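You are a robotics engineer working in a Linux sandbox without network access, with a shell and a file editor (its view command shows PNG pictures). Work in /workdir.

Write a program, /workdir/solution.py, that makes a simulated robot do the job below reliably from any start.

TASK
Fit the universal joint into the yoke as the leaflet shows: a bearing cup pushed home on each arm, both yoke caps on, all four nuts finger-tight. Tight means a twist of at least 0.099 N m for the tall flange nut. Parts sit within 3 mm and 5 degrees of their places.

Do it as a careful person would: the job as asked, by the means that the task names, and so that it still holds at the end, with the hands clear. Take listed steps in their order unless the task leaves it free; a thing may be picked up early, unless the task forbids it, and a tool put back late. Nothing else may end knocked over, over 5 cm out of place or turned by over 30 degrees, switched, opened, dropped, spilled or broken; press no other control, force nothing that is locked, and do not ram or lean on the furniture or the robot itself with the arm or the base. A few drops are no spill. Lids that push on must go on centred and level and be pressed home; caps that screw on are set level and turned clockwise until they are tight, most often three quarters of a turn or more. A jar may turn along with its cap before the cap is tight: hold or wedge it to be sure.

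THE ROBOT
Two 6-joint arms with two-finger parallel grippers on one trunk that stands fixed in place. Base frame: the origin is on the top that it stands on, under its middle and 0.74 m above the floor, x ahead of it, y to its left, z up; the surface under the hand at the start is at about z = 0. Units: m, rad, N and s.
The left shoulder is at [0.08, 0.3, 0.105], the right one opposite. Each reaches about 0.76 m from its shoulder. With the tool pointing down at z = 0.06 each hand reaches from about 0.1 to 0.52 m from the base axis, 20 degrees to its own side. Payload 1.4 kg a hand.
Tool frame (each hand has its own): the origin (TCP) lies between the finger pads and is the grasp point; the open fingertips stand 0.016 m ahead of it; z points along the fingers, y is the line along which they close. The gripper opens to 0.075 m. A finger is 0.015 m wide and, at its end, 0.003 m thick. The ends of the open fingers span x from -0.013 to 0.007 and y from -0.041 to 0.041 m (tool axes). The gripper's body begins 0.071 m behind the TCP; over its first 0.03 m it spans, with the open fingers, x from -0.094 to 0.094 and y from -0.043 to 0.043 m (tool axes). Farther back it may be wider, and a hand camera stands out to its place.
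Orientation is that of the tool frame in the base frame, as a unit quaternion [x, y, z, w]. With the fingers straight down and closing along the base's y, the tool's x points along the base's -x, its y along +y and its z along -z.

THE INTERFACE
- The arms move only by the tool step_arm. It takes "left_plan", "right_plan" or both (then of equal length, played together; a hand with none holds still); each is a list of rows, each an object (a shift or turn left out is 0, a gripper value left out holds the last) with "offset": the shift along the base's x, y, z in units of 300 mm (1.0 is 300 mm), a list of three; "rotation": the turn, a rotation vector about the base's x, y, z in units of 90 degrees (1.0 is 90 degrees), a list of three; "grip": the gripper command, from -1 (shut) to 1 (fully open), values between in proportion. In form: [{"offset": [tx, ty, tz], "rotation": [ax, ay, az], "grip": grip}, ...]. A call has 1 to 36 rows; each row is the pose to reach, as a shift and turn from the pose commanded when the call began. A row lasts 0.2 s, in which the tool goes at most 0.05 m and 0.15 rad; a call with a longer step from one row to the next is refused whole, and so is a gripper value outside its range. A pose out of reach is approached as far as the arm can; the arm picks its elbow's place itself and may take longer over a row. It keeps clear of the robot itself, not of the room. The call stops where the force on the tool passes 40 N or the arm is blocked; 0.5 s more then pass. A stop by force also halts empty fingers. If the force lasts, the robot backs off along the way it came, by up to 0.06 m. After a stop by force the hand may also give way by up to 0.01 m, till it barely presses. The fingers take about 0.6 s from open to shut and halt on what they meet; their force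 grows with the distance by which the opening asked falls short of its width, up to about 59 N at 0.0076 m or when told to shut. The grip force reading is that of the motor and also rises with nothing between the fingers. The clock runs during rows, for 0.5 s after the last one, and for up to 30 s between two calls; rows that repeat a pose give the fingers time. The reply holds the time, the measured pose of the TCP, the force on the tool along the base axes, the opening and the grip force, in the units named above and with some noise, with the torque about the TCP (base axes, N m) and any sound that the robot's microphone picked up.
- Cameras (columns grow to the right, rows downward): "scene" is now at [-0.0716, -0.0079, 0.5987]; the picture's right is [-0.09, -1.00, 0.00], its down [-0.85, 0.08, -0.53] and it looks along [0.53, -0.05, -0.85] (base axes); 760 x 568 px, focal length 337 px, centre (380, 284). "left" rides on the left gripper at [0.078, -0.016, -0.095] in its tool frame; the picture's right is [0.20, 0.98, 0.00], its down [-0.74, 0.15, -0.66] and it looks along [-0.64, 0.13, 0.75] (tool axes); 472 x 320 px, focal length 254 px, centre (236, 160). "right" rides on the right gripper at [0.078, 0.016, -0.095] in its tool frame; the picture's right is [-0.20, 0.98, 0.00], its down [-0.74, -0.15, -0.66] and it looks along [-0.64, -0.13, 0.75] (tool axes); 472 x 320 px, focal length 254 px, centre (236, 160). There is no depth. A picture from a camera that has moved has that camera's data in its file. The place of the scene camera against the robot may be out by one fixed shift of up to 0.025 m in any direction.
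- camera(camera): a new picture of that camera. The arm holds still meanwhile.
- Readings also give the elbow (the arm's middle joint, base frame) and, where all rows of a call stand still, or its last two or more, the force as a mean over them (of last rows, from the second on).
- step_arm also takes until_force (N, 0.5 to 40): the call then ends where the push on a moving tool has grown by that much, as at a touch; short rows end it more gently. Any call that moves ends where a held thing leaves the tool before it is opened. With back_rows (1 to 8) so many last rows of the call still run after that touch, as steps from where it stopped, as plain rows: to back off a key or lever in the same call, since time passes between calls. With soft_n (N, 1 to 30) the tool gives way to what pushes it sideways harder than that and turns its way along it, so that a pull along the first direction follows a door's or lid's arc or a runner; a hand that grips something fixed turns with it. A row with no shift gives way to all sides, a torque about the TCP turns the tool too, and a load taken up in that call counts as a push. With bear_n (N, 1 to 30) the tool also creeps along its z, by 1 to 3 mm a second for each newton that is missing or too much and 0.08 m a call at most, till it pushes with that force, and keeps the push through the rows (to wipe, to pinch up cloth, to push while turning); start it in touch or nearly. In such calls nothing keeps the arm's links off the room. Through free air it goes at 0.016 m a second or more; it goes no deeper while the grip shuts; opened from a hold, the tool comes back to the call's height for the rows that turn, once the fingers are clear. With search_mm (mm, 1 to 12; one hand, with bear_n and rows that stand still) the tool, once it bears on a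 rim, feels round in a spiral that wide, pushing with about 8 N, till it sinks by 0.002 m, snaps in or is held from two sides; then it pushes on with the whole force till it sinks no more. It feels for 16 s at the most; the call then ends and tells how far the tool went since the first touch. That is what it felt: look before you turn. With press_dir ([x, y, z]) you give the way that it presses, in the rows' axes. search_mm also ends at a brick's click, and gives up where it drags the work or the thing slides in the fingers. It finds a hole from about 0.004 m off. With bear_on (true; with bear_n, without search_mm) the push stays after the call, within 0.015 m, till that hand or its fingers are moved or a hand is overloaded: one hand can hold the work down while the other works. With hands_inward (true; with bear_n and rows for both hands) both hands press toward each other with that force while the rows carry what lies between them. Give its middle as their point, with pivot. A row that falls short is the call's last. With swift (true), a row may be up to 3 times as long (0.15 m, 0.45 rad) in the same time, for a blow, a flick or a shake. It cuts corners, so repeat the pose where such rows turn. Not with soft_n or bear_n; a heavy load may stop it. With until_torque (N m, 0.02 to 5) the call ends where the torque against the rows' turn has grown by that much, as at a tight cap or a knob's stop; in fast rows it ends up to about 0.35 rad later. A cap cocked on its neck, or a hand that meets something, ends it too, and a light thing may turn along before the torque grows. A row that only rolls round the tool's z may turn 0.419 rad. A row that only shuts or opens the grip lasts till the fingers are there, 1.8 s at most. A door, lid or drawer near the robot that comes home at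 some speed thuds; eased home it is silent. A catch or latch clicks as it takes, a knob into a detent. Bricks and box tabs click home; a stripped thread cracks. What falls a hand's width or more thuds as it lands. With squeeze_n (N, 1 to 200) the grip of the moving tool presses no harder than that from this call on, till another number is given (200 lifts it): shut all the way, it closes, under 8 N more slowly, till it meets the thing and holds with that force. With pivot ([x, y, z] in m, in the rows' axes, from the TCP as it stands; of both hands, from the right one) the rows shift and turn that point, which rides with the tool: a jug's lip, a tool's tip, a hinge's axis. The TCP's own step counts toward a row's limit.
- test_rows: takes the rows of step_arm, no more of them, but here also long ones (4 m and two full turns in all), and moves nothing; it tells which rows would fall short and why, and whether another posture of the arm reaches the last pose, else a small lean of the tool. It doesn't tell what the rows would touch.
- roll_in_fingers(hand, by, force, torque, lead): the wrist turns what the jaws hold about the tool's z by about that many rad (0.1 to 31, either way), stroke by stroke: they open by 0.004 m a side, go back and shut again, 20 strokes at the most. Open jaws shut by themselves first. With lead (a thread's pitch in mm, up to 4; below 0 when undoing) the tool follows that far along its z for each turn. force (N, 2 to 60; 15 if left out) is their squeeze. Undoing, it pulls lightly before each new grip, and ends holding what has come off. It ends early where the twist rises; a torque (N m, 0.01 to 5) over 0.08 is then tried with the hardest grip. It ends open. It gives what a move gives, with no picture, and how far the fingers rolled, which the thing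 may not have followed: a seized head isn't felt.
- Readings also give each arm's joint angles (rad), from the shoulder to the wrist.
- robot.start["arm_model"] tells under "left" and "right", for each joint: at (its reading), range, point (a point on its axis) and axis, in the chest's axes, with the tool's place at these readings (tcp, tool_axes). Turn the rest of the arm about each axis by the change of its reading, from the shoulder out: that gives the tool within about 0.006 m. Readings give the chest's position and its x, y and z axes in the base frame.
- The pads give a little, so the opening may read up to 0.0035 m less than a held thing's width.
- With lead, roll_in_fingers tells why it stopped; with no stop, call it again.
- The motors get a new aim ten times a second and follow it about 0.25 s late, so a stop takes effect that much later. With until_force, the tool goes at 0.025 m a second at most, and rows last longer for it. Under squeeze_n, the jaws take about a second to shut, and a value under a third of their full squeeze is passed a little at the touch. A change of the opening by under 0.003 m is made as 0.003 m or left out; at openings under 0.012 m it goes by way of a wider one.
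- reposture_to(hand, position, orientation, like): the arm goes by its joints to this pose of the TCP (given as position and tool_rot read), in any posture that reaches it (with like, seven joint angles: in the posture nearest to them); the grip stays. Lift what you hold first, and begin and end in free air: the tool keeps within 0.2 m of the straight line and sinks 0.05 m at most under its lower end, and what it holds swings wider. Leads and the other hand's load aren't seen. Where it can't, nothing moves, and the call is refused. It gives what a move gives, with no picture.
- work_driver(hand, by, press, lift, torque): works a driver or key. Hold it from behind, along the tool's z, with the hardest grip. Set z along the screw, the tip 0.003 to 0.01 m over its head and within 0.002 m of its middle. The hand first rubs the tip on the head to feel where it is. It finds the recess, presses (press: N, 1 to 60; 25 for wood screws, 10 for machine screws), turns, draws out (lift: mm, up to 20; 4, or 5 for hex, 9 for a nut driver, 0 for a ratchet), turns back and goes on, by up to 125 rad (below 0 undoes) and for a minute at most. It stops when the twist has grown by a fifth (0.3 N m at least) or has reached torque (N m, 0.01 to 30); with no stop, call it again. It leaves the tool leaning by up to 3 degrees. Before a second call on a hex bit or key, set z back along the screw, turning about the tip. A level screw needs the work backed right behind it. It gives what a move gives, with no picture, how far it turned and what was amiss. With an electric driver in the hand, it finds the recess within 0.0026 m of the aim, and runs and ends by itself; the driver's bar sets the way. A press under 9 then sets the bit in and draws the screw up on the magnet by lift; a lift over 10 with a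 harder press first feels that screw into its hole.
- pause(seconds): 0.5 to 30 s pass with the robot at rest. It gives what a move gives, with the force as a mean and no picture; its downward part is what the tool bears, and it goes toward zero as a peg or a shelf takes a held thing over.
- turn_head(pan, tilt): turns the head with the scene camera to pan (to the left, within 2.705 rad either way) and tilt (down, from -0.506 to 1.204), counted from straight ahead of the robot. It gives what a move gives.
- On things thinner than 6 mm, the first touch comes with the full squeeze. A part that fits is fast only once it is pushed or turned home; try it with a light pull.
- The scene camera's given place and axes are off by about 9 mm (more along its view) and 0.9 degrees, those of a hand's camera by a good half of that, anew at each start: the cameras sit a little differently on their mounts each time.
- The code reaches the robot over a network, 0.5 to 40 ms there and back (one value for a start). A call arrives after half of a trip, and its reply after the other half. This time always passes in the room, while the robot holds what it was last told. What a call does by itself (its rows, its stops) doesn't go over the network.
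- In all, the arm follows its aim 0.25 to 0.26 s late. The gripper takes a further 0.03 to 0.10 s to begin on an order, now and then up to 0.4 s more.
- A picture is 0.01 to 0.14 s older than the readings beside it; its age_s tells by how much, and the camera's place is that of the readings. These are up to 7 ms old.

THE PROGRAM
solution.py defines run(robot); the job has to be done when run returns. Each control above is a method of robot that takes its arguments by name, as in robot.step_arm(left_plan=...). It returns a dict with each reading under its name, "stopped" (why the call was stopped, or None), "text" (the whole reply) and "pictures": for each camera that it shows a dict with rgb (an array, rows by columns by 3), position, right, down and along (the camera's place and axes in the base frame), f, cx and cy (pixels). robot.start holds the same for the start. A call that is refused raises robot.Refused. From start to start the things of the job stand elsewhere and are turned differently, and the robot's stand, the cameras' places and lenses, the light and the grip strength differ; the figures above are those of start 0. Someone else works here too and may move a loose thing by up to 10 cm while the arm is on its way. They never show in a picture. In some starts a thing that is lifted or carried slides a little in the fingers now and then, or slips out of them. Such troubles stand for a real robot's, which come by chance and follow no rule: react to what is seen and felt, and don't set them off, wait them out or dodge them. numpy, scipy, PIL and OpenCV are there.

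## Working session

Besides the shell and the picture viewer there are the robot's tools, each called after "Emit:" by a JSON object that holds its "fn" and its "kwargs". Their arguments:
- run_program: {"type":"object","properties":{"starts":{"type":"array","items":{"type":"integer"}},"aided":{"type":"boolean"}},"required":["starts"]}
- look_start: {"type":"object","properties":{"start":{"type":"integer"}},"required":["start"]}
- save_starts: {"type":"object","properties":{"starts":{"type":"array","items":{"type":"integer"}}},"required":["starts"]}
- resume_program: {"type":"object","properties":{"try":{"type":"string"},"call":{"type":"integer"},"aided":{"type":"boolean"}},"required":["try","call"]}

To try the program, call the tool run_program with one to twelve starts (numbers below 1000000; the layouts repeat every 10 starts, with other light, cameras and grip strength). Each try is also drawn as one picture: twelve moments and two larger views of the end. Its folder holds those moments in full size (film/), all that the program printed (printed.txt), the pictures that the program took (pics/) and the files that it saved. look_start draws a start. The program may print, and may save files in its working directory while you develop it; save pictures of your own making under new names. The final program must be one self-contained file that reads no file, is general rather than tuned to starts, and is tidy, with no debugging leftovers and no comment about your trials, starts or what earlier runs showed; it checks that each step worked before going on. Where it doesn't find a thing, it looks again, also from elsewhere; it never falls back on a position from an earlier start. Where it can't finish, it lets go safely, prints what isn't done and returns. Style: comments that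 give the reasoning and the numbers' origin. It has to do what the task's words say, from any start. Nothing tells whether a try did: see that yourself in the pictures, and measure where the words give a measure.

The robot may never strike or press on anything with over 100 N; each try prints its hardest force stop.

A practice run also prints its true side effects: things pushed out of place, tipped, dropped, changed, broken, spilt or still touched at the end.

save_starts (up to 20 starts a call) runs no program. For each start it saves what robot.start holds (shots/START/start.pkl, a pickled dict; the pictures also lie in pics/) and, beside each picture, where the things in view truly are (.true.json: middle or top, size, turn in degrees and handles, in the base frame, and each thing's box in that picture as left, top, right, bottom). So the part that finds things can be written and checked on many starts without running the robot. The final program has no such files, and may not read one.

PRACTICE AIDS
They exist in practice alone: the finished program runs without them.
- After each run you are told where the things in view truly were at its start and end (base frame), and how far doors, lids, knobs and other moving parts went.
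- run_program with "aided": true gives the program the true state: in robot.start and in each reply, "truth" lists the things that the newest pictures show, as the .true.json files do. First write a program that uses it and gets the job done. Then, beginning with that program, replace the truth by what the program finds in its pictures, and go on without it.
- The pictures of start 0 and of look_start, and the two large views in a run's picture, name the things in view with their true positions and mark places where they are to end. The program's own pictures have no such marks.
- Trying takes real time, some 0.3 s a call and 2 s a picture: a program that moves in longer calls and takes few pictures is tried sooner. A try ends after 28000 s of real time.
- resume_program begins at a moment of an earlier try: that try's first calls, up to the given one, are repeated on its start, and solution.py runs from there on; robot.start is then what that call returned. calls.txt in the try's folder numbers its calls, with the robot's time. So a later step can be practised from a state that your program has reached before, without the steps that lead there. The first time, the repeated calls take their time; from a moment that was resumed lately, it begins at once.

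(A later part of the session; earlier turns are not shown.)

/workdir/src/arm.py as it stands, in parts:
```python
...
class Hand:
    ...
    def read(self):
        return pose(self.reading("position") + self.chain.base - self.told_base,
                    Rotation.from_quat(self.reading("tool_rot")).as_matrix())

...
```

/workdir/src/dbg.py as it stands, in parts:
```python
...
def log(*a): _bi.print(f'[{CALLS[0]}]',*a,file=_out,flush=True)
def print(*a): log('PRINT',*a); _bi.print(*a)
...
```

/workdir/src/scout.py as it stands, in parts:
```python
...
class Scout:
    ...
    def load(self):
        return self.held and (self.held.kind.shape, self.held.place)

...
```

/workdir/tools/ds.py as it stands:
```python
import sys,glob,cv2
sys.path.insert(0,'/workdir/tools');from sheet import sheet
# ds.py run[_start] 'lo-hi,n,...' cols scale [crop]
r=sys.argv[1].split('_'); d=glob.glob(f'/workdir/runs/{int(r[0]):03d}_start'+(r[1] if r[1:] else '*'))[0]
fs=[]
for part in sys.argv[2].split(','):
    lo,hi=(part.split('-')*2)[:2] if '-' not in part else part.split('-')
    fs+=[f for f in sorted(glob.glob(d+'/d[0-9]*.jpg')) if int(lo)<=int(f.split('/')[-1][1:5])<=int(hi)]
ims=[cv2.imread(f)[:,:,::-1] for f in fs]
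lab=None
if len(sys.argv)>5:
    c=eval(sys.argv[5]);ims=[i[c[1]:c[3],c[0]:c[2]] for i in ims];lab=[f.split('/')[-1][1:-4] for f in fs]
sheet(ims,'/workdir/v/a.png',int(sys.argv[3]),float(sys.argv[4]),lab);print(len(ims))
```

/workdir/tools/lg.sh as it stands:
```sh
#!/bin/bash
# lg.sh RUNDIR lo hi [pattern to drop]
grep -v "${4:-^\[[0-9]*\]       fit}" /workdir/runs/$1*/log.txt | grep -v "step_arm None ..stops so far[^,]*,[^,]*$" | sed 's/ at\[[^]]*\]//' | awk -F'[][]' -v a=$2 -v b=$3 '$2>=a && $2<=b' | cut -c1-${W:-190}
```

```bash
cd /workdir && grep -n "PRINT\|> achieve" runs/052_start131/log.txt | tail -18 | cut -c1-170; W=200 tools/lg.sh 052_start131 1020 1200 | grep "PRINT\|identify\|> inspect\|find\| pick \|shove\|> calib" | head -120
```

```text
1479:[501] > achieve the first nut t=1094.6 real=1610
1679:[633] > achieve the second nut t=1299.6 real=1794
1870:[763] > achieve the third nut t=1508.3 real=1978
2100:[903] > achieve the fourth nut t=1725.2 real=2167
2219:[941] PRINT Working on the fourth nut: there is no way to take the nut.
2296:[967] PRINT Looking for a nut: there is no clear way.
2341:[977] PRINT Looking for a nut: there is no clear way.
2355:[982] PRINT Looking for a nut: there is no clear way.
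2415:[1000] PRINT Looking for a nut: there is no clear way.
2499:[1025] PRINT Working on the fourth nut: there is no way to take the nut.
2553:[1045] PRINT Working on the fourth nut: the hand met something.
2641:[1071] PRINT Working on the fourth nut: the nut is no longer where it was.
2671:[1080] PRINT Working on the fourth nut: the nut is no longer where it was.
2696:[1088] PRINT Working on the fourth nut: the nut is no longer where it was.
2736:[1099] PRINT Working on the fourth nut: the nut is no longer where it was.
3067:[1270] > achieve the cup of the first free arm t=2616.8 real=2953
3081:[1273] > achieve the cup of the second free arm t=2620.4 real=2956
3096:[1276] PRINT The joint is fitted and the nuts are tight.
[1021]    identify  [396.9 -559.1 8.0] nut 0.1360 ->  (0.9s) 
[1021]    identify  [152.8 -496.8 11.3] ->  (0.8s) 
[1021]    identify  [81.4 -643.1 11.3] ->  (0.9s) 
[1021] > inspect [302.4 -221.2 8.0] nut 0.1400 t=2173.8 real=2617
[1023]    identify  [319.3 -195.5 8.0] nut 0.3400 -> nut[296.7 -193.4 7.3 93.0 33.7 31.3]  (1.1s) 
[1023]    find nut [252.0 -130.1 -0.0] -> nut[296.7 -193.4 7.3 93.0 33.7 31.3]  (162.2s) 
[1023]    pick nut[296.7 -193.4 7.3 93.0 33.7 31.3]  -> Choice(inf right w=0.013000000000000001 short=None grasp[0.0 0.0 13.5 0.0 180.0 0.0])
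[1023]    shove nut[296.7 -193.4 7.3 93.0 33.7 31.3]  Choice(inf right w=0.013000000000000001 short=None grasp[0.0 0.0 13.5 0.0 180.0 0.0]) -> Choice(inf right w=0.013000000000000001 short=None grasp[
[1023] > inspect [296.7 -193.4 7.3] nut t=2182.3 real=2624
[1025]    identify  [294.3 -189.5 8.0] nut 0.2000 -> nut[300.4 -192.1 7.9 83.0 42.3 10.8]  (1.1s) 
[1025] PRINT Working on the fourth nut: there is no way to take the nut.
[1025] > pick t=2191.5 real=2630
[1025]    find nut [252.0 -130.1 -0.0] -> nut[300.4 -192.1 7.9 83.0 42.3 10.8]  (0.0s) 
[1025]    pick nut[300.4 -192.1 7.9 83.0 42.3 10.8]  -> Choice(inf right w=0.013000000000000001 short=None grasp[0.0 0.0 13.5 0.0 180.0 0.0])
[1025]    shove nut[300.4 -192.1 7.9 83.0 42.3 10.8]  Choice(inf right w=0.013000000000000001 short=None grasp[0.0 0.0 13.5 0.0 180.0 0.0]) -> Choice(5.7 right w=None short=[-0.03       -0.05196152  0
[1025] > shove nut[300.4 -192.1 7.9 83.0 42.3 10.8]  Choice(5.7 right w=None short=[-0.03       -0.05196152  0.        ]  place[319.6 -173.8 21.5 -119.3 111.1 46.0]) t=2191.5 real=2631
[1032] > inspect [270.4 -244.0 7.9] nut t=2208.2 real=2640
[1036]    identify  [291.8 -223.1 8.0] nut 0.2000 -> nut[288.1 -227.6 7.6 79.3 57.8 54.9]  (1.0s) 
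[1036] > pick t=2212.2 real=2644
[1036]    find nut [285.4 -218.1 0.0] -> nut[288.1 -227.6 7.6 79.3 57.8 54.9]  (0.0s) 
[1036]    pick nut[288.1 -227.6 7.6 79.3 57.8 54.9]  -> Choice(6.2 right w=0.013000000000000001 short=None grasp[-2.4 13.2 0.0 -29.6 110.4 -110.4])
[1039]    identify  [288.1 -227.6 7.6] ->  (1.1s) 
[1045] PRINT Working on the fourth nut: the hand met something.
[1045] > pick t=2225.7 real=2654
[1045]    find nut [285.4 -218.1 0.0] -> nut[287.9 -228.3 7.6 79.1 58.1 55.2]  (0.0s) 
[1045]    pick nut[287.9 -228.3 7.6 79.1 58.1 55.2]  -> Choice(6.4 right w=0.015 short=None grasp[0.0 11.8 -4.1 61.9 61.9 -73.7])
[1048]    identify  [287.9 -228.3 7.6] ->  (1.1s) 
[1064] > pick t=2253.1 real=2677
[1064]    find nut [123.2 -123.6 7.3] -> nut[123.2 -123.6 7.3 30.3 113.6 107.8]  (0.0s) 
[1064]    pick nut[123.2 -123.6 7.3 30.3 113.6 107.8]  -> Choice(1.8 left w=0.015 short=None grasp[0.0 11.9 6.9 97.5 -97.5 45.5])
[1069]    identify  [123.2 -123.6 7.3] ->  (0.8s) 
[1071] PRINT Working on the fourth nut: the nut is no longer where it was.
[1071] > pick t=2268.4 real=2686
[1071] > inspect [140.0 -120.0 8.0] nut 0.0000 t=2268.4 real=2686
[1075]    identify  [126.8 -118.0 8.0] nut 0.2000 -> nut[122.5 -122.1 7.4 34.6 116.5 100.0]  (1.1s) 
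[1075]    find nut [124.1 -121.7 0.0] -> nut[122.5 -122.1 7.4 34.6 116.5 100.0]  (1.9s) 
[1075]    pick nut[122.5 -122.1 7.4 34.6 116.5 100.0]  -> Choice(3.0 left w=0.015 short=None grasp[0.0 12.7 4.8 90.7 -90.7 52.4])
[1078]    identify  [122.5 -122.1 7.4] ->  (0.8s) 
[1080] PRINT Working on the fourth nut: the nut is no longer where it was.
[1080] > pick t=2284.2 real=2698
[1080] > inspect [140.0 -120.0 8.0] nut 0.0000 t=2284.2 real=2698
[1084]    identify  [123.0 -123.3 8.0] nut 0.2000 -> nut[121.5 -125.6 6.5 161.2 80.0 0.0]  (1.1s) 
[1084]    find nut [123.6 -122.3 0.0] -> nut[121.5 -125.6 6.5 161.2 80.0 0.0]  (1.8s) 
[1084]    pick nut[121.5 -125.6 6.5 161.2 80.0 0.0]  -> Choice(7.1 right w=0.016399999999999998 short=None grasp[-9.3 -5.4 -13.4 -51.7 -13.9 -142.1])
[1084]    shove nut[121.5 -125.6 6.5 161.2 80.0 0.0]  Choice(7.1 right w=0.016399999999999998 short=None grasp[-9.3 -5.4 -13.4 -51.7 -13.9 -142.1]) -> Choice(7.1 right w=0.016399999999999998 short=Non
[1088]    identify  [121.5 -125.6 6.5] ->  (1.0s) 
[1088] PRINT Working on the fourth nut: the nut is no longer where it was.
[1088] > pick t=2308.8 real=2716
[1088] > inspect [124.5 -119.4 8.0] nut 0.0000 t=2308.8 real=2716
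[1091]    identify  [126.0 -118.8 8.0] nut 0.2000 -> nut[122.8 -122.3 7.6 29.5 114.2 108.4]  (0.9s) 
[1091]    find nut [121.5 -125.6 0.0] -> nut[122.8 -122.3 7.6 29.5 114.2 108.4]  (1.5s) 
[1091]    pick nut[122.8 -122.3 7.6 29.5 114.2 108.4]  -> Choice(4.2 left w=0.015 short=None grasp[0.0 12.7 4.8 90.7 -90.7 52.4])
[1095]    identify  [122.8 -122.3 7.6] ->  (1.1s) 
[1099] PRINT Working on the fourth nut: the nut is no longer where it was.
[1099] > pick t=2331.9 real=2732
[1099] > inspect [140.0 -120.0 8.0] nut 0.0000 t=2331.9 real=2732
[1103]    identify  [125.9 -119.6 8.0] nut 0.2000 -> nut[123.4 -121.3 7.9 11.0 109.8 94.3]  (1.1s) 
[1103]    find nut [125.4 -119.0 0.0] -> nut[123.4 -121.3 7.9 11.0 109.8 94.3]  (1.8s) 
[1103]    pick nut[123.4 -121.3 7.9 11.0 109.8 94.3]  -> Choice(6.0 right w=0.013000000000000001 short=None grasp[-0.1 13.4 0.0 -20.5 116.4 -116.4])
[1107]    identify  [123.4 -121.3 7.9] -> nut[124.3 -122.4 7.6 31.2 113.0 107.2]  (1.0s) 
[1122] > pick t=2378.4 real=2774
[1122]    find nut [314.9 -314.4 7.3] -> nut[314.9 -314.4 7.3 71.6 -71.4 -67.7]  (0.0s) 
[1122]    pick nut[314.9 -314.4 7.3 71.6 -71.4 -67.7]  -> Choice(2.0 right w=0.015 short=None grasp[0.0 11.9 6.9 97.5 -97.5 45.5])
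[1124]    identify  [314.9 -314.4 7.3] ->  (1.1s) 
```

```bash
cd /workdir && W=170 tools/lg.sh 052_start131 903 1021 | grep "PRINT\|identify.*nut\[\|> inspect\|find\| pick " | cut -c1-140 | head -60; python3 tools/ds.py 52_131 '1023,1025,1036,1039,1043,1069,1071,1078,1080,1088,1095,1099' 3 0.5; grep -h -o "tall flange nut middle[^;]*" runs/0{3,4}*_start{1,11,21,31,51,61,81,91}/printed.txt 2>/dev/null | head -3; python3 - <<'EOF'
import json,glob
for s in (1,11,21,31):
    S=set()
    for f in glob.glob(f'/workdir/shots/{s}/pics/*.true.json'):
        j=json.load(open(f))
        for t in (j if isinstance(j,list) else j['things']):
            if 'nut' in t['name']: S.add((tuple(t['centre']),t.get('tilt')))
    print(s,S)
EOF
```

```text
[903] > pick t=1725.2 real=2167
[903] > inspect [271.0 -448.0 8.0] nut 0.0000 t=1725.2 real=2167
[907] > inspect [108.0 -216.0 8.0] nut 0.0040 t=1731.0 real=2176
[911] > inspect [385.1 -196.0 8.0] nut 0.0080 t=1748.5 real=2192
[913] > inspect [143.0 -442.0 8.0] nut 0.0120 t=1753.5 real=2200
[915] > inspect [220.0 -72.0 8.0] nut 0.0160 t=1762.6 real=2209
[917] > inspect [220.0 -168.0 8.0] nut 0.0200 t=1773.6 real=2220
[921] > inspect [469.3 -262.7 8.0] nut 0.0240 t=1785.7 real=2231
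[923] > inspect [76.0 -24.0 8.0] nut 0.0280 t=1790.9 real=2240
[926] > inspect [108.0 -392.0 8.0] nut 0.0320 t=1805.2 real=2252
[929] > inspect [108.0 -280.0 8.0] nut 0.0360 t=1818.8 real=2265
[934] > inspect [380.7 -543.3 8.0] nut 0.0400 t=1839.9 real=2281
[937] > inspect [284.0 -184.0 8.0] nut 0.0440 t=1846.8 real=2289
[939]    identify  [315.6 -194.8 8.0] nut 0.2440 -> nut[296.1 -194.1 7.9 14.4 -108.3 -91.9]  (1.1s) 
[939]    find nut [252.0 -130.1 -0.0] -> nut[296.1 -194.1 7.9 14.4 -108.3 -91.9]  (54.6s) 
[939]    pick nut[296.1 -194.1 7.9 14.4 -108.3 -91.9]  -> Choice(inf right w=0.013000000000000001 short=None grasp[0.0 0.0 13.5 0.0 180.0 0.
[939] > inspect [296.1 -194.1 7.9] nut t=1853.8 real=2295
[941] PRINT Working on the fourth nut: there is no way to take the nut.
[941] > pick t=1859.9 real=2303
[941] > inspect [108.0 264.0 8.0] nut 0.0000 t=1859.9 real=2303
[944] > inspect [588.0 -392.0 8.0] nut 0.0040 t=1875.0 real=2316
[949] > inspect [509.3 -313.3 8.0] nut 0.0080 t=1895.5 real=2333
[951] > inspect [336.0 198.8 8.0] nut 0.0120 t=1897.3 real=2340
[954] > inspect [652.0 24.0 8.0] nut 0.0160 t=1908.8 real=2350
[954] > inspect [316.0 -72.0 8.0] nut 0.0200 t=1908.8 real=2350
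[958] > inspect [700.0 -88.0 8.0] nut 0.0240 t=1921.9 real=2361
[961] > inspect [684.0 -24.0 8.0] nut 0.0280 t=1931.9 real=2372
[961] > inspect [172.0 -120.0 8.0] nut 0.0320 t=1931.9 real=2372
[963] > inspect [430.0 -578.0 8.0] nut 0.0360 t=1942.6 real=2384
[967] > inspect [-212.0 -8.0 8.0] nut 0.0400 t=1958.7 real=2397
[967] PRINT Looking for a nut: there is no clear way.
[967] > inspect [108.0 328.0 8.0] nut 0.0440 t=1958.7 real=2409
[967] > inspect [300.0 -120.0 8.0] nut 0.0480 t=1958.7 real=2409
[969] > inspect [620.0 -456.0 8.0] nut 0.0520 t=1977.6 real=2423
[973] > inspect [748.0 -56.0 8.0] nut 0.0560 t=1990.5 real=2432
[973] > inspect [252.0 -200.0 8.0] nut 0.0600 t=1990.5 real=2433
[975] > inspect [476.0 -72.0 8.0] nut 0.0640 t=1994.8 real=2439
[977] > inspect [-228.0 40.0 8.0] nut 0.0680 t=2003.6 real=2448
[977] PRINT Looking for a nut: there is no clear way.
[979] > inspect [338.0 200.0 8.0] nut 0.0720 t=2018.6 real=2464
[982] > inspect [-260.0 -40.0 8.0] nut 0.0760 t=2028.3 real=2473
[982] PRINT Looking for a nut: there is no clear way.
[982] > inspect [252.0 -72.0 8.0] nut 0.0800 t=2028.3 real=2481
[984] > inspect [261.3 -291.0 8.0] nut 0.0840 t=2042.7 real=2490
[990] > inspect [220.0 -120.0 8.0] nut 0.0880 t=2062.2 real=2505
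[992] > inspect [332.0 -152.0 8.0] nut 0.0920 t=2068.6 real=2513
[994] > inspect [12.0 -120.0 8.0] nut 0.0960 t=2077.0 real=2521
[996] > inspect [252.0 -376.0 8.0] nut 0.1000 t=2085.8 real=2530
[1000] > inspect [-260.0 8.0 8.0] nut 0.1040 t=2099.4 real=2541
[1000] PRINT Looking for a nut: there is no clear way.
[1000] > inspect [716.0 -24.0 8.0] nut 0.1080 t=2099.4 real=2553
[1000] > inspect [412.0 8.0 8.0] nut 0.1120 t=2099.4 real=2553
[1002] > inspect [508.0 -136.0 8.0] nut 0.1160 t=2115.1 real=2564
[1006] > inspect [424.0 -240.0 8.0] nut 0.1200 t=2126.1 real=2573
[1008] > inspect [344.6 -483.4 8.0] nut 0.1240 t=2127.9 real=2579
[1010] > inspect [387.0 -196.5 8.0] nut 0.1280 t=2134.7 real=2586
[1013] > inspect [268.0 -104.0 8.0] nut 0.1320 t=2149.7 real=2597
[1018] > inspect [396.9 -559.1 8.0] nut 0.1360 t=2165.2 real=2608
[1021] > inspect [302.4 -221.2 8.0] nut 0.1400 t=2173.8 real=2617
12
1 {((0.183, -0.212, 0.007), 0), ((0.592, -0.27, 0.007), 0), ((0.305, -0.409, 0.007), 0)}
11 {((0.183, -0.212, 0.007), 0), ((0.592, -0.27, 0.007), 0), ((0.305, -0.409, 0.007), 0), ((0.275, -0.183, 0.007), 93)}
21 {((0.183, -0.212, 0.007), 0), ((0.592, -0.27, 0.007), 0), ((0.305, -0.409, 0.007), 0)}
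31 {((0.183, -0.212, 0.007), 0), ((0.592, -0.27, 0.007), 0), ((0.305, -0.409, 0.007), 0), ((0.275, -0.183, 0.007), 93)}
```

View /workdir/v/a.png

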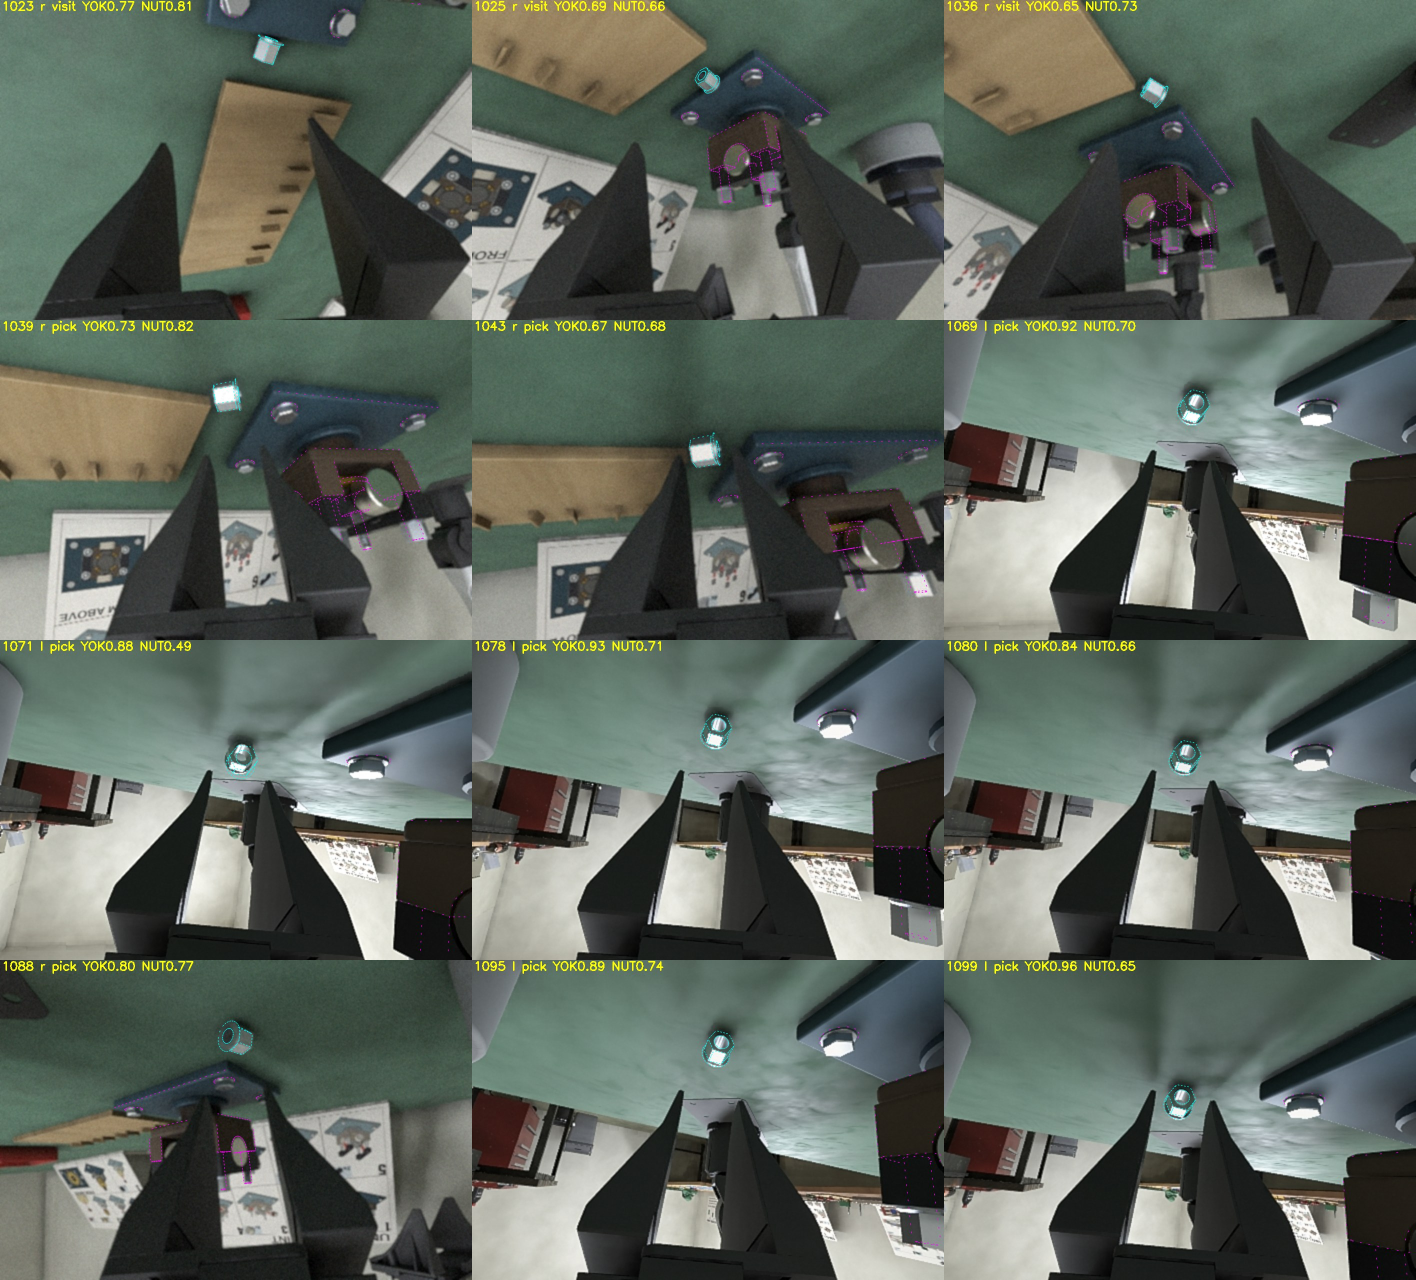

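```bash
cd /workdir && grep -h -B1 "PRINT.*no longer where" runs/05[02]_*/log.txt | grep -o "locate merit.*" | sort | uniq -c | tr '\n' ' '; echo; python3 - <<'EOF'
import glob,re
for f in sorted(glob.glob('/workdir/runs/05[02]_*/log.txt')):
    L=open(f).read().split('\n')
    for i,l in enumerate(L):
        if 'PRINT' in l and 'no longer' in l:
            m=[x for x in L[i-14:i] if 'locate merit' in x]; first=any('> confirm' in x and x.split(']')[0]==l.split(']')[0] for x in L[i-6:i])
            print(f.split('/')[3],l[:75],'FIRST' if first else 'fine',m[-1][-5:])
EOF
grep -n "PRINT" runs/052_start125/log.txt | cut -c1-150
```

```text
      1 locate merit 0.00       1 locate merit 0.23       1 locate merit 0.27       1 locate merit 0.34       1 locate merit 0.35       1 locate merit 0.53       1 locate merit 0.55       1 locate merit 0.56       1 locate merit 0.59       2 locate merit 0.69 
050_start108 [116] PRINT Working on the cup of the first saddle: the cup is no longer wh FIRST  0.27
052_start122 [483] PRINT Working on the first nut: the nut is no longer where it was. FIRST  0.00
052_start124 [844] PRINT Working on the third nut: the nut is no longer where it was. fine  0.55
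052_start124 [993] PRINT Working on the fourth nut: the nut is no longer where it was. fine  0.53
052_start126 [344] PRINT Working on the first cap: the cap is no longer where it was. FIRST  0.35
052_start129 [227] PRINT Working on the cup of the first free arm: the cup is no longer  FIRST  0.34
052_start131 [1071] PRINT Working on the fourth nut: the nut is no longer where it was. fine  0.56
052_start131 [1080] PRINT Working on the fourth nut: the nut is no longer where it was. fine  0.69
052_start131 [1088] PRINT Working on the fourth nut: the nut is no longer where it was. FIRST  0.59
052_start131 [1099] PRINT Working on the fourth nut: the nut is no longer where it was. fine  0.69
052_start132 [470] PRINT Working on the second cap: the cap is no longer where it was. FIRST  0.23
359:[139] PRINT Working on the cup of the first saddle: the cup of the first saddle is not in its place.
1067:[356] PRINT Working on the cup of the first free arm: the cup did not come down as it should.
2713:[1168] PRINT The joint is fitted and the nuts are tight.
```

```bash
cd /workdir && W=250 tools/lg.sh 052_start125 335 362 | cut -c1-250; python3 tools/ds.py 52_125 '340-362' 3 0.5
```

```text
[335]    travel ->  (0.1s) right miss[0.3 -0.0 0.6 0.6 0.1 -0.1] q=[-21 3 113 65 -1 79] w=74.6 g=0.0 F=[3.3, -0.6, 0.9] M=[0.04, 0.0, -0.01]
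[336]    identify  [342.0 -322.7 8.0] cup 0.0600 ->  (2.2s) 
[336]    identify  [340.6 -341.9 8.0] ->  (2.7s) 
[336]    identify  [315.0 -365.3 17.5] ->  (2.5s) 
[336]    identify  [340.8 -355.1 17.5] ->  (2.7s) 
[336] < inspect 
[336] > inspect [316.0 -72.0 8.0] cup 0.0640 t=686.6 real=1102
[336] > visit [316.0 -72.0 14.0] t=686.6 real=1102
[337]    travel ->  (0.1s) right miss[0.0 -4.9 2.8 -0.4 -0.8 0.5] q=[9 28 92 86 -33 115] w=74.6 g=0.0 F=[-4.4, 0.2, 0.4] M=[-0.06, -0.06, 0.01]
[338]    identify  [330.8 -77.6 8.0] cup 0.0640 ->  (2.6s) 
[338]    identify  [316.0 -72.0 8.0] ->  (2.2s) 
[338]    identify  [453.2 -99.5 17.5] ->  (1.1s) 
[338]    identify  [433.5 -190.1 17.5] ->  (1.0s) 
[338] < inspect 
[338] > inspect [173.8 -294.6 8.0] cup 0.0680 t=702.6 real=1132
[338] > visit [173.8 -294.6 14.0] t=702.6 real=1132
[339]    travel ->  (0.1s) right miss[0.8 6.7 -1.4 -0.4 0.6 -0.6] q=[12 3 124 77 9 32] w=74.6 g=0.0 F=[2.9, 1.2, 0.1] M=[0.02, 0.05, -0.04]
[340]    identify  [173.8 -294.6 8.0] cup 0.0680 ->  (2.3s) 
[340]    identify  [319.4 -367.4 17.5] -> cup[316.1 -362.9 21.3 0.0 0.0 4.2]  (2.6s) 
[340] < inspect 
[340]    find cup [280.3 -39.7 0.0] -> cup[316.1 -362.9 21.3 0.0 0.0 4.2]  (137.9s) 
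[340]    pick cup[316.1 -362.9 21.3 0.0 0.0 4.2]  -> Choice(4.7 right w=0.027 short=None grasp[-5.5 0.0 13.0 0.0 160.0 0.0])
[341]    open_to 0.0410 ->  (0.0s) w=41.6 g=0.1 F=[3.6, 0.8, 0.4] M=[0.04, 0.0, -0.04]
[342]    travel ->  (0.1s) right miss[-2.4 -3.9 2.5 -0.5 -0.0 -0.2] q=[-18 -14 129 46 -7 -21] w=41.6 g=0.0 F=[0.6, 0.3, 1.4] M=[0.0, 0.05, -0.07]
[343] > confirm  cup[316.1 -362.9 21.3 0.0 0.0 4.2]  t=730.7 real=1165
[343]    identify  [316.1 -362.9 21.3] -> cup[315.9 -363.9 21.3 0.0 0.0 6.5]  (2.3s) 
[343]       locate merit 1.31
[343]    relocate -> [315.9 -363.9 20.7 0.0 -0.1 6.7] (0.1s) 
[344]    glide ->  (0.0s) miss[-0.1 -0.2 -2.1 -0.2 -0.3 -0.2] w=41.6 g=0.1 F=[-0.8, -0.4, 1.4] M=[-0.02, 0.08, 0.01]
[345]       locate merit 1.18
[345]    relocate -> [316.1 -362.9 20.3 0.0 -0.2 5.8] (0.2s) 
[346]    glide ->  (0.0s) miss[0.6 0.0 0.6 0.3 0.2 0.3] w=41.6 g=0.0 F=[-2.6, 0.0, 0.0] M=[0.02, 0.03, 0.03]
[347]       locate merit 1.17
[347]    relocate -> [316.3 -362.9 20.5 0.0 -0.1 6.4] (0.2s) 
[348]    open_to 0 ->  (0.0s) w=26.1 g=31.8 F=[-1.9, 0.0, 0.4] M=[0.05, 0.0, 0.02]
[349]    open_to 0 ->  (0.0s) w=25.7 g=53.4 F=[3.1, -1.5, 2.4] M=[0.04, 0.05, 0.01]
[350]    glide ->  (0.0s) miss[0.5 1.2 0.1 -0.1 -0.3 0.1] w=25.7 g=53.5 F=[-1.0, -0.9, -3.2] M=[-0.02, -0.03, 0.02]
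[350] > put t=740.5 real=1182
[351]    watch ->  (0.0s) UNTIED held[0.7 0.0 -0.4 -0.0 0.3 -0.1] off seat[-1.7 320.7 -10.5] 
[351]    put -> Choice(3.8 right w=None short=None  place[184.0 -88.0 13.5 0.0 0.0 -30.0]) (0.0s) 
[351] > put_down Choice(3.8 right w=None short=None  place[184.0 -88.0 13.5 0.0 0.0 -30.0]) t=740.5 real=1183
[352]    travel ->  (0.2s) right miss[0.1 1.0 1.1 0.4 0.4 0.4] q=[67 -5 123 65 20 97] w=25.7 g=52.9 F=[-0.6, -2.5, -0.9] M=[0.02, 0.04, 0.03]
[353]    watch ->  (0.4s) held[0.6 -0.0 -0.5 -0.0 -0.0 -0.0] off seat[126.6 45.5 -17.3] 
[354]    glide ->  (0.0s) miss[0.1 -2.7 5.7 -0.1 -0.5 -0.0] w=25.7 g=53.6 F=[-0.9, -1.3, 21.1] M=[-0.19, 0.03, 0.05]
[355]     step_arm stopped in row 3 (right hand): the force on the tool passed its limit at 44 N (the readings are from after the stop); the commanded pose is now the measured one ['stopped in row 3 (right hand): the force on the tool passed its limi
[355]    glide -> stopped in row 3 (right hand): the force on the tool passed its limit at 44 N (the readings are from after the stop); the commanded pose is now the measured one (0.0s) miss[2.2 -3.0 10.4 -0.5 -1.0 0.1] w=25.4 g=50.2 F=[-0.5, -1.9, 1
[356]    glide ->  (0.0s) miss[1.1 -1.9 -4.7 -0.4 0.1 -0.2] w=25.4 g=50.4 F=[0.3, 0.1, -2.6] M=[0.03, -0.05, -0.03]
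[356] PRINT Working on the cup of the first free arm: the cup did not come down as it should.
[356] > put t=752.3 real=1200
[357]    watch ->  (0.5s) held[0.0 0.0 0.0 0.0 0.0 0.0] off seat[126.7 50.4 -10.0] 
[357]    put -> Choice(4.0 right w=None short=None  place[136.0 -88.0 13.5 0.0 0.0 150.0]) (2.3s) 
[357] > put_down Choice(4.0 right w=None short=None  place[136.0 -88.0 13.5 0.0 0.0 150.0]) t=752.3 real=1209
[359]    travel ->  (0.1s) right miss[-0.9 -0.5 1.2 -0.3 -0.4 -0.1] q=[68 -12 130 60 -20 -81] w=25.4 g=50.5 F=[-0.1, 2.3, -0.3] M=[-0.07, -0.03, -0.03]
[360]    watch ->  (0.4s) UNTIED held[-0.0 0.0 0.1 0.0 0.4 0.1] off seat[177.4 46.5 -16.7] 
[361]    glide ->  (0.0s) miss[0.1 -0.4 0.3 -0.3 -0.5 -0.0] w=25.4 g=50.7 F=[-1.3, -0.5, 0.9] M=[-0.05, -0.03, -0.05]
[362]    glide ->  (0.0s) miss[0.4 -0.6 2.4 0.1 0.4 0.1] w=25.4 g=50.8 F=[-0.6, 0.3, 9.0] M=[-0.14, 0.05, -0.06]
8
```

View /workdir/v/a.png

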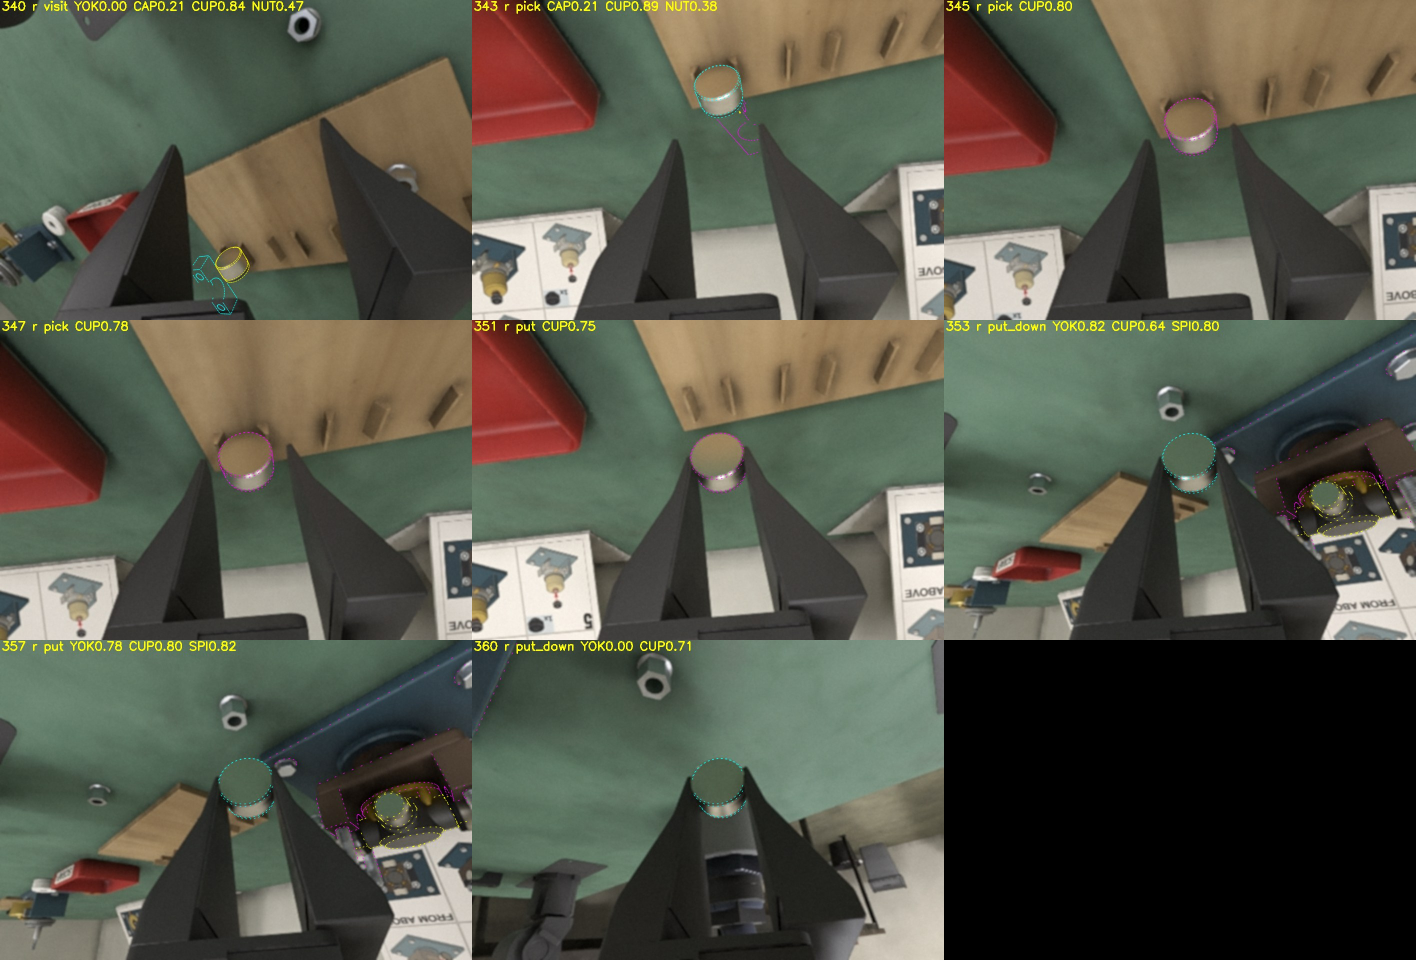

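```bash
cd /workdir && W=200 tools/lg.sh 052_start125 118 145 | grep -v "travel\|glide\|> visit" | cut -c1-200 | head -60; echo; W=150 tools/lg.sh 052_start133 0 75 | grep "PRINT\|> inspect\|find\|> calib\| pick "; python3 tools/ds.py 52_125 '122-141' 3 0.5
```

```text
[118]    watch ->  (0.2s) held[0.1 -0.1 -0.2 0.0 -0.7 -0.5] off seat[20.8 -18.6 24.3] 
[120]    watch ->  (0.2s) held[0.2 -0.1 -0.2 0.0 -0.8 -0.4] off seat[11.3 -19.4 18.3] 
[122]    watch ->  (0.2s) held[0.2 -0.2 -0.2 0.0 -1.0 -0.5] off seat[11.1 -19.8 17.8] 
[122] > work_in Choice(3.9 left w=None short=0.009000000000000001  place[0.0 0.0 0.0 -30.0 0.0 0.0]) [0.0 0.0 0.7] t=216.1 real=336
[123]     step_arm stopped in row 14 (left hand): the arm was blocked (hand on something outside); the commanded pose is now the measured one ['stopped in row 14 (left hand): the arm was blocked (hand
[123]    press -> stopped in row 14 (left hand): the arm was blocked (hand on something outside); the commanded pose is now the measured one (0.0s) 0.0N miss[24.3 35.7 22.9 10.4 -8.9 0.2] w=25.1 g=52.
[124]    watch ->  (0.2s) held[0.2 -0.0 0.1 0.0 -1.9 -0.4] off seat[20.9 -20.7 22.4] 
[124] < work_in -0.0209
[125]    press ->  (0.0s) 0.5N miss[-0.2 -1.6 -1.1 -0.6 0.4 0.1] w=25.1 g=52.5 F=[1.2, 7.7, 5.7] M=[-0.06, 0.16, -0.07]
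[126]    open_to 0.0321 ->  (0.0s) w=31.4 g=0.1 F=[3.8, 3.2, 7.3] M=[-0.14, 0.24, -0.05]
[127] > finish t=223.6 real=342
[127] > check t=223.6 real=342
[129]    open_to 0.0750 ->  (0.0s) w=74.9 g=0.0 F=[1.5, -5.5, 1.2] M=[0.03, -0.02, 0.03]
[131]       through 0.53 score 0.01 along 0.07
[131]    measure ->  (0.1s) 
[134]       through 0.73 score -0.04 along 0.09
[134]    measure ->  (0.1s) 
[136]       through 0.64 score -0.09 along 0.21
[136]    measure ->  (0.1s) 
[139]       through 0.62 score -0.06 along 0.42
[139]    measure ->  (0.1s) 
[139] PRINT Working on the cup of the first saddle: the cup of the first saddle is not in its place.
[139] > pick t=254.2 real=363
[139] > inspect [245.8 -390.2 8.0] cup 0.0000 t=254.2 real=363
[139] > park t=254.2 real=363
[142]    identify  [245.8 -390.2 8.0] cup 0.0000 ->  (2.1s) 
[142]    identify  [314.1 -305.7 17.5] -> cup[308.0 -308.1 21.3 0.0 0.0 6.7]  (1.7s) 
[142] < inspect 
[142]    find cup [280.4 -71.3 0.0] -> cup[308.0 -308.1 21.3 0.0 0.0 6.7]  (6.0s) 
[142]    pick cup[308.0 -308.1 21.3 0.0 0.0 6.7]  -> Choice(3.9 right w=0.027 short=None grasp[-13.7 0.0 10.8 0.0 130.0 0.0])
[143]    open_to 0.0410 ->  (0.0s) w=40.9 g=0.1 F=[-1.7, 2.4, -0.7] M=[-0.01, 0.04, -0.03]
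[145] > confirm  cup[308.0 -308.1 21.3 0.0 0.0 6.7]  t=276.4 real=388
[145]    identify  [308.0 -308.1 21.3] -> cup[312.0 -307.3 21.3 0.0 0.0 6.4]  (2.2s) 
[145]       locate merit 1.29
[145]    relocate -> [312.0 -307.4 19.9 0.0 -0.1 6.2] (0.1s) 

[5] > pick t=7.7 real=10
[5] > inspect [204.0 -184.0 8.0] spider 0.0000 t=7.7 real=10
[5] > calibrate left t=7.7 real=10
[5] PRINT Looking for a spider: there is no clear way.
[5] > inspect [252.0 -216.0 8.0] spider 0.0040 t=7.7 real=18
[5] > calibrate left t=7.7 real=19
[5] PRINT Looking for a spider: there is no clear way.
[7] > inspect [204.0 -248.0 8.0] spider 0.0080 t=19.7 real=35
[7] > calibrate left t=19.7 real=36
[7] PRINT Looking for a spider: there is no clear way.
[7] > inspect [252.0 -168.0 8.0] spider 0.0120 t=19.7 real=60
[7] > calibrate left t=19.7 real=61
[7] PRINT Looking for a spider: there is no clear way.
[7] > inspect [284.0 -264.0 8.0] spider 0.0160 t=19.7 real=84
[7] > calibrate right t=19.7 real=85
[22] > inspect [190.7 -368.8 8.0] spider 0.0200 t=75.5 real=172
[24]    find spider [222.8 -206.7 -0.0] -> spider[185.4 -367.1 12.0 0.0 0.0 40.9]  (41.8s) 
[24]    pick spider[185.4 -367.1 12.0 0.0 0.0 40.9]  -> Choice(2.9 right w=0.016 short=None grasp[-0.0 -32.5 11.0 127.3 127.3 0.0])
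[62] > pick t=140.3 real=280
[62]    find cup [222.8 -206.7 -0.0] -> cup[366.7 -326.5 21.3 0.0 0.0 43.2]  (0.0s) 
[62]    pick cup[366.7 -326.5 21.3 0.0 0.0 43.2]  -> Choice(5.8 right w=0.027 short=None grasp[-1.0 0.0 12.6 0.0 180.0 0.0])
6
```

View /workdir/v/a.png

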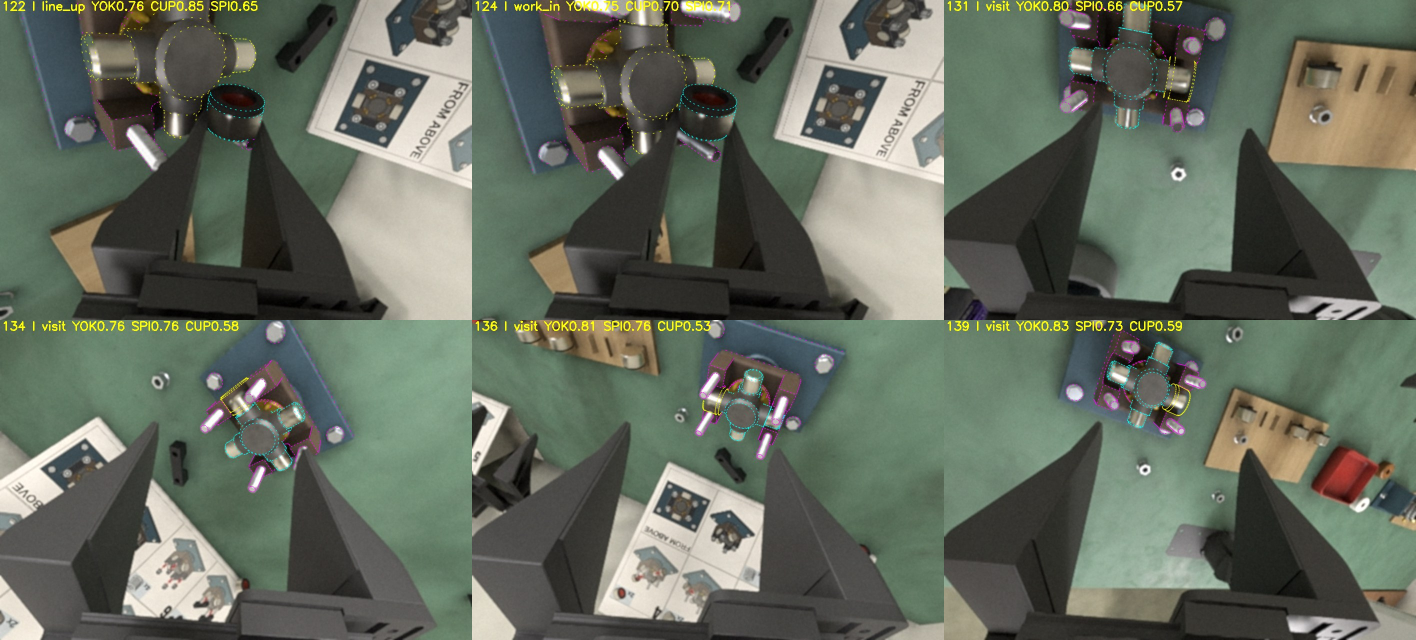

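```bash
cd /workdir && grep -v "^\[[0-9]*\]       fit" runs/052_start125/log.txt | awk -F'[][]' '$2>=106 && $2<=123' | cut -c1-260; python3 tools/ds.py 52_125 '108-120' 3 0.5; grep -c "arm was blocked" runs/05[02]_*/log.txt | grep -v ":0"
```

```text
[106]       locate merit 1.31
[106]    relocate -> [274.6 173.3 9.8 -0.8 1.4 59.7] (0.1s) 
[107]    open_to 0 ->  (0.0s) at[271.4 165.2 23.3 155.4 89.1 -2.0] w=25.4 g=25.7 F=[1.2, -0.6, 0.2] M=[-0.02, 0.04, 0.01]
[108]    open_to 0 ->  (0.0s) at[271.5 165.2 23.3 155.4 89.1 -2.0] w=25.1 g=52.3 F=[0.8, -0.1, 0.2] M=[0.02, -0.01, -0.01]
[109]    glide ->  (0.0s) miss[0.2 0.0 -0.8 0.0 0.0 0.0] at[271.7 165.3 57.5 155.4 89.2 -2.0] w=25.1 g=52.7 F=[0.8, -0.3, -2.2] M=[-0.05, -0.05, -0.02]
[109] > put t=199.2 real=315
[110]    watch ->  (0.0s) UNTIED held[-0.5 0.1 0.3 -0.0 -0.4 0.1] off seat[243.8 4.2 -22.7] 
[110]    put -> Choice(3.9 left w=None short=0.009000000000000001  place[0.0 0.0 0.0 -30.0 0.0 0.0]) (0.0s) 
[110] > insert Choice(3.9 left w=None short=0.009000000000000001  place[0.0 0.0 0.0 -30.0 0.0 0.0]) t=199.2 real=316
[111]    travel ->  (0.1s) left miss[10.2 34.6 21.7 9.6 -4.2 0.2] q=[-72 47 52 78 -35 20] at[284.3 -73.5 99.7 112.9 109.1 44.0] w=25.1 g=52.9 F=[2.5, 15.3, 6.2] M=[-0.03, -0.1, 0.14]
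[111] > line_up Choice(3.9 left w=None short=0.009000000000000001  place[0.0 0.0 0.0 -30.0 0.0 0.0]) [0.0 0.0 0.7] [8.4 0.1 13.6 180.0 0.2 0.7] t=205.7 real=322
[112]    watch ->  (0.2s) held[-0.3 0.0 0.1 0.0 -0.3 -0.0] off seat[10.9 -14.8 25.3] 
[113]    glide ->  (0.0s) miss[15.2 32.6 14.3 8.4 -5.8 1.0] at[289.5 -71.9 92.9 110.6 108.6 44.3] w=25.1 g=52.6 F=[6.8, 10.4, 18.8] M=[0.12, -0.02, 0.22]
[114]    watch ->  (0.2s) held[-0.0 -0.1 -0.1 0.0 -0.7 -0.3] off seat[11.6 -18.6 19.3] 
[115]    glide ->  (0.0s) miss[15.8 30.7 11.6 6.8 -6.2 1.0] at[290.3 -72.3 90.0 109.7 108.3 43.3] w=25.1 g=52.7 F=[7.7, 16.0, 32.7] M=[0.24, 0.0, 0.24]
[116]    watch ->  (0.2s) UNTIED held[0.1 -0.2 -0.1 0.0 -0.7 -0.4] off seat[10.2 -16.8 14.2] 
[117]     step_arm stopped in row 3 (left hand): the arm was blocked (hand on something outside); the commanded pose is now the measured one ['stopped in row 3 (left hand): the arm was blocked (hand on something outside); the commanded pose is now the measured
[117]    glide -> stopped in row 3 (left hand): the arm was blocked (hand on something outside); the commanded pose is now the measured one (0.0s) miss[21.0 41.4 22.1 11.8 -8.8 0.2] at[295.5 -59.8 100.4 111.4 105.8 50.8] w=25.1 g=52.8 F=[0.7, 2.1, 8.3] M=[-0.0
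[118]    watch ->  (0.2s) held[0.1 -0.1 -0.2 0.0 -0.7 -0.5] off seat[20.8 -18.6 24.3] 
[119]    glide ->  (0.0s) miss[16.1 29.1 15.1 7.2 -5.4 1.4] at[290.3 -71.8 93.3 110.3 109.1 43.2] w=25.1 g=52.1 F=[2.5, 13.0, 11.7] M=[0.18, -0.34, 0.1]
[120]    watch ->  (0.2s) held[0.2 -0.1 -0.2 0.0 -0.8 -0.4] off seat[11.3 -19.4 18.3] 
[121]    glide ->  (0.0s) miss[15.8 28.4 12.8 6.1 -5.5 1.2] at[290.1 -72.6 91.1 109.7 108.9 42.2] w=25.1 g=53.0 F=[9.6, 13.9, 24.0] M=[0.05, -0.05, 0.18]
[122]    watch ->  (0.2s) held[0.2 -0.2 -0.2 0.0 -1.0 -0.5] off seat[11.1 -19.8 17.8] 
[122] > work_in Choice(3.9 left w=None short=0.009000000000000001  place[0.0 0.0 0.0 -30.0 0.0 0.0]) [0.0 0.0 0.7] t=216.1 real=336
[123]     step_arm stopped in row 14 (left hand): the arm was blocked (hand on something outside); the commanded pose is now the measured one ['stopped in row 14 (left hand): the arm was blocked (hand on something outside); the commanded pose is now the measur
[123]    press -> stopped in row 14 (left hand): the arm was blocked (hand on something outside); the commanded pose is now the measured one (0.0s) 0.0N miss[24.3 35.7 22.9 10.4 -8.9 0.2] at[298.5 -58.6 101.1 110.6 105.9 49.5] w=25.1 g=52.3 F=[-0.8, 8.2, 2.7] 
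6
runs/052_start125/log.txt:4
```

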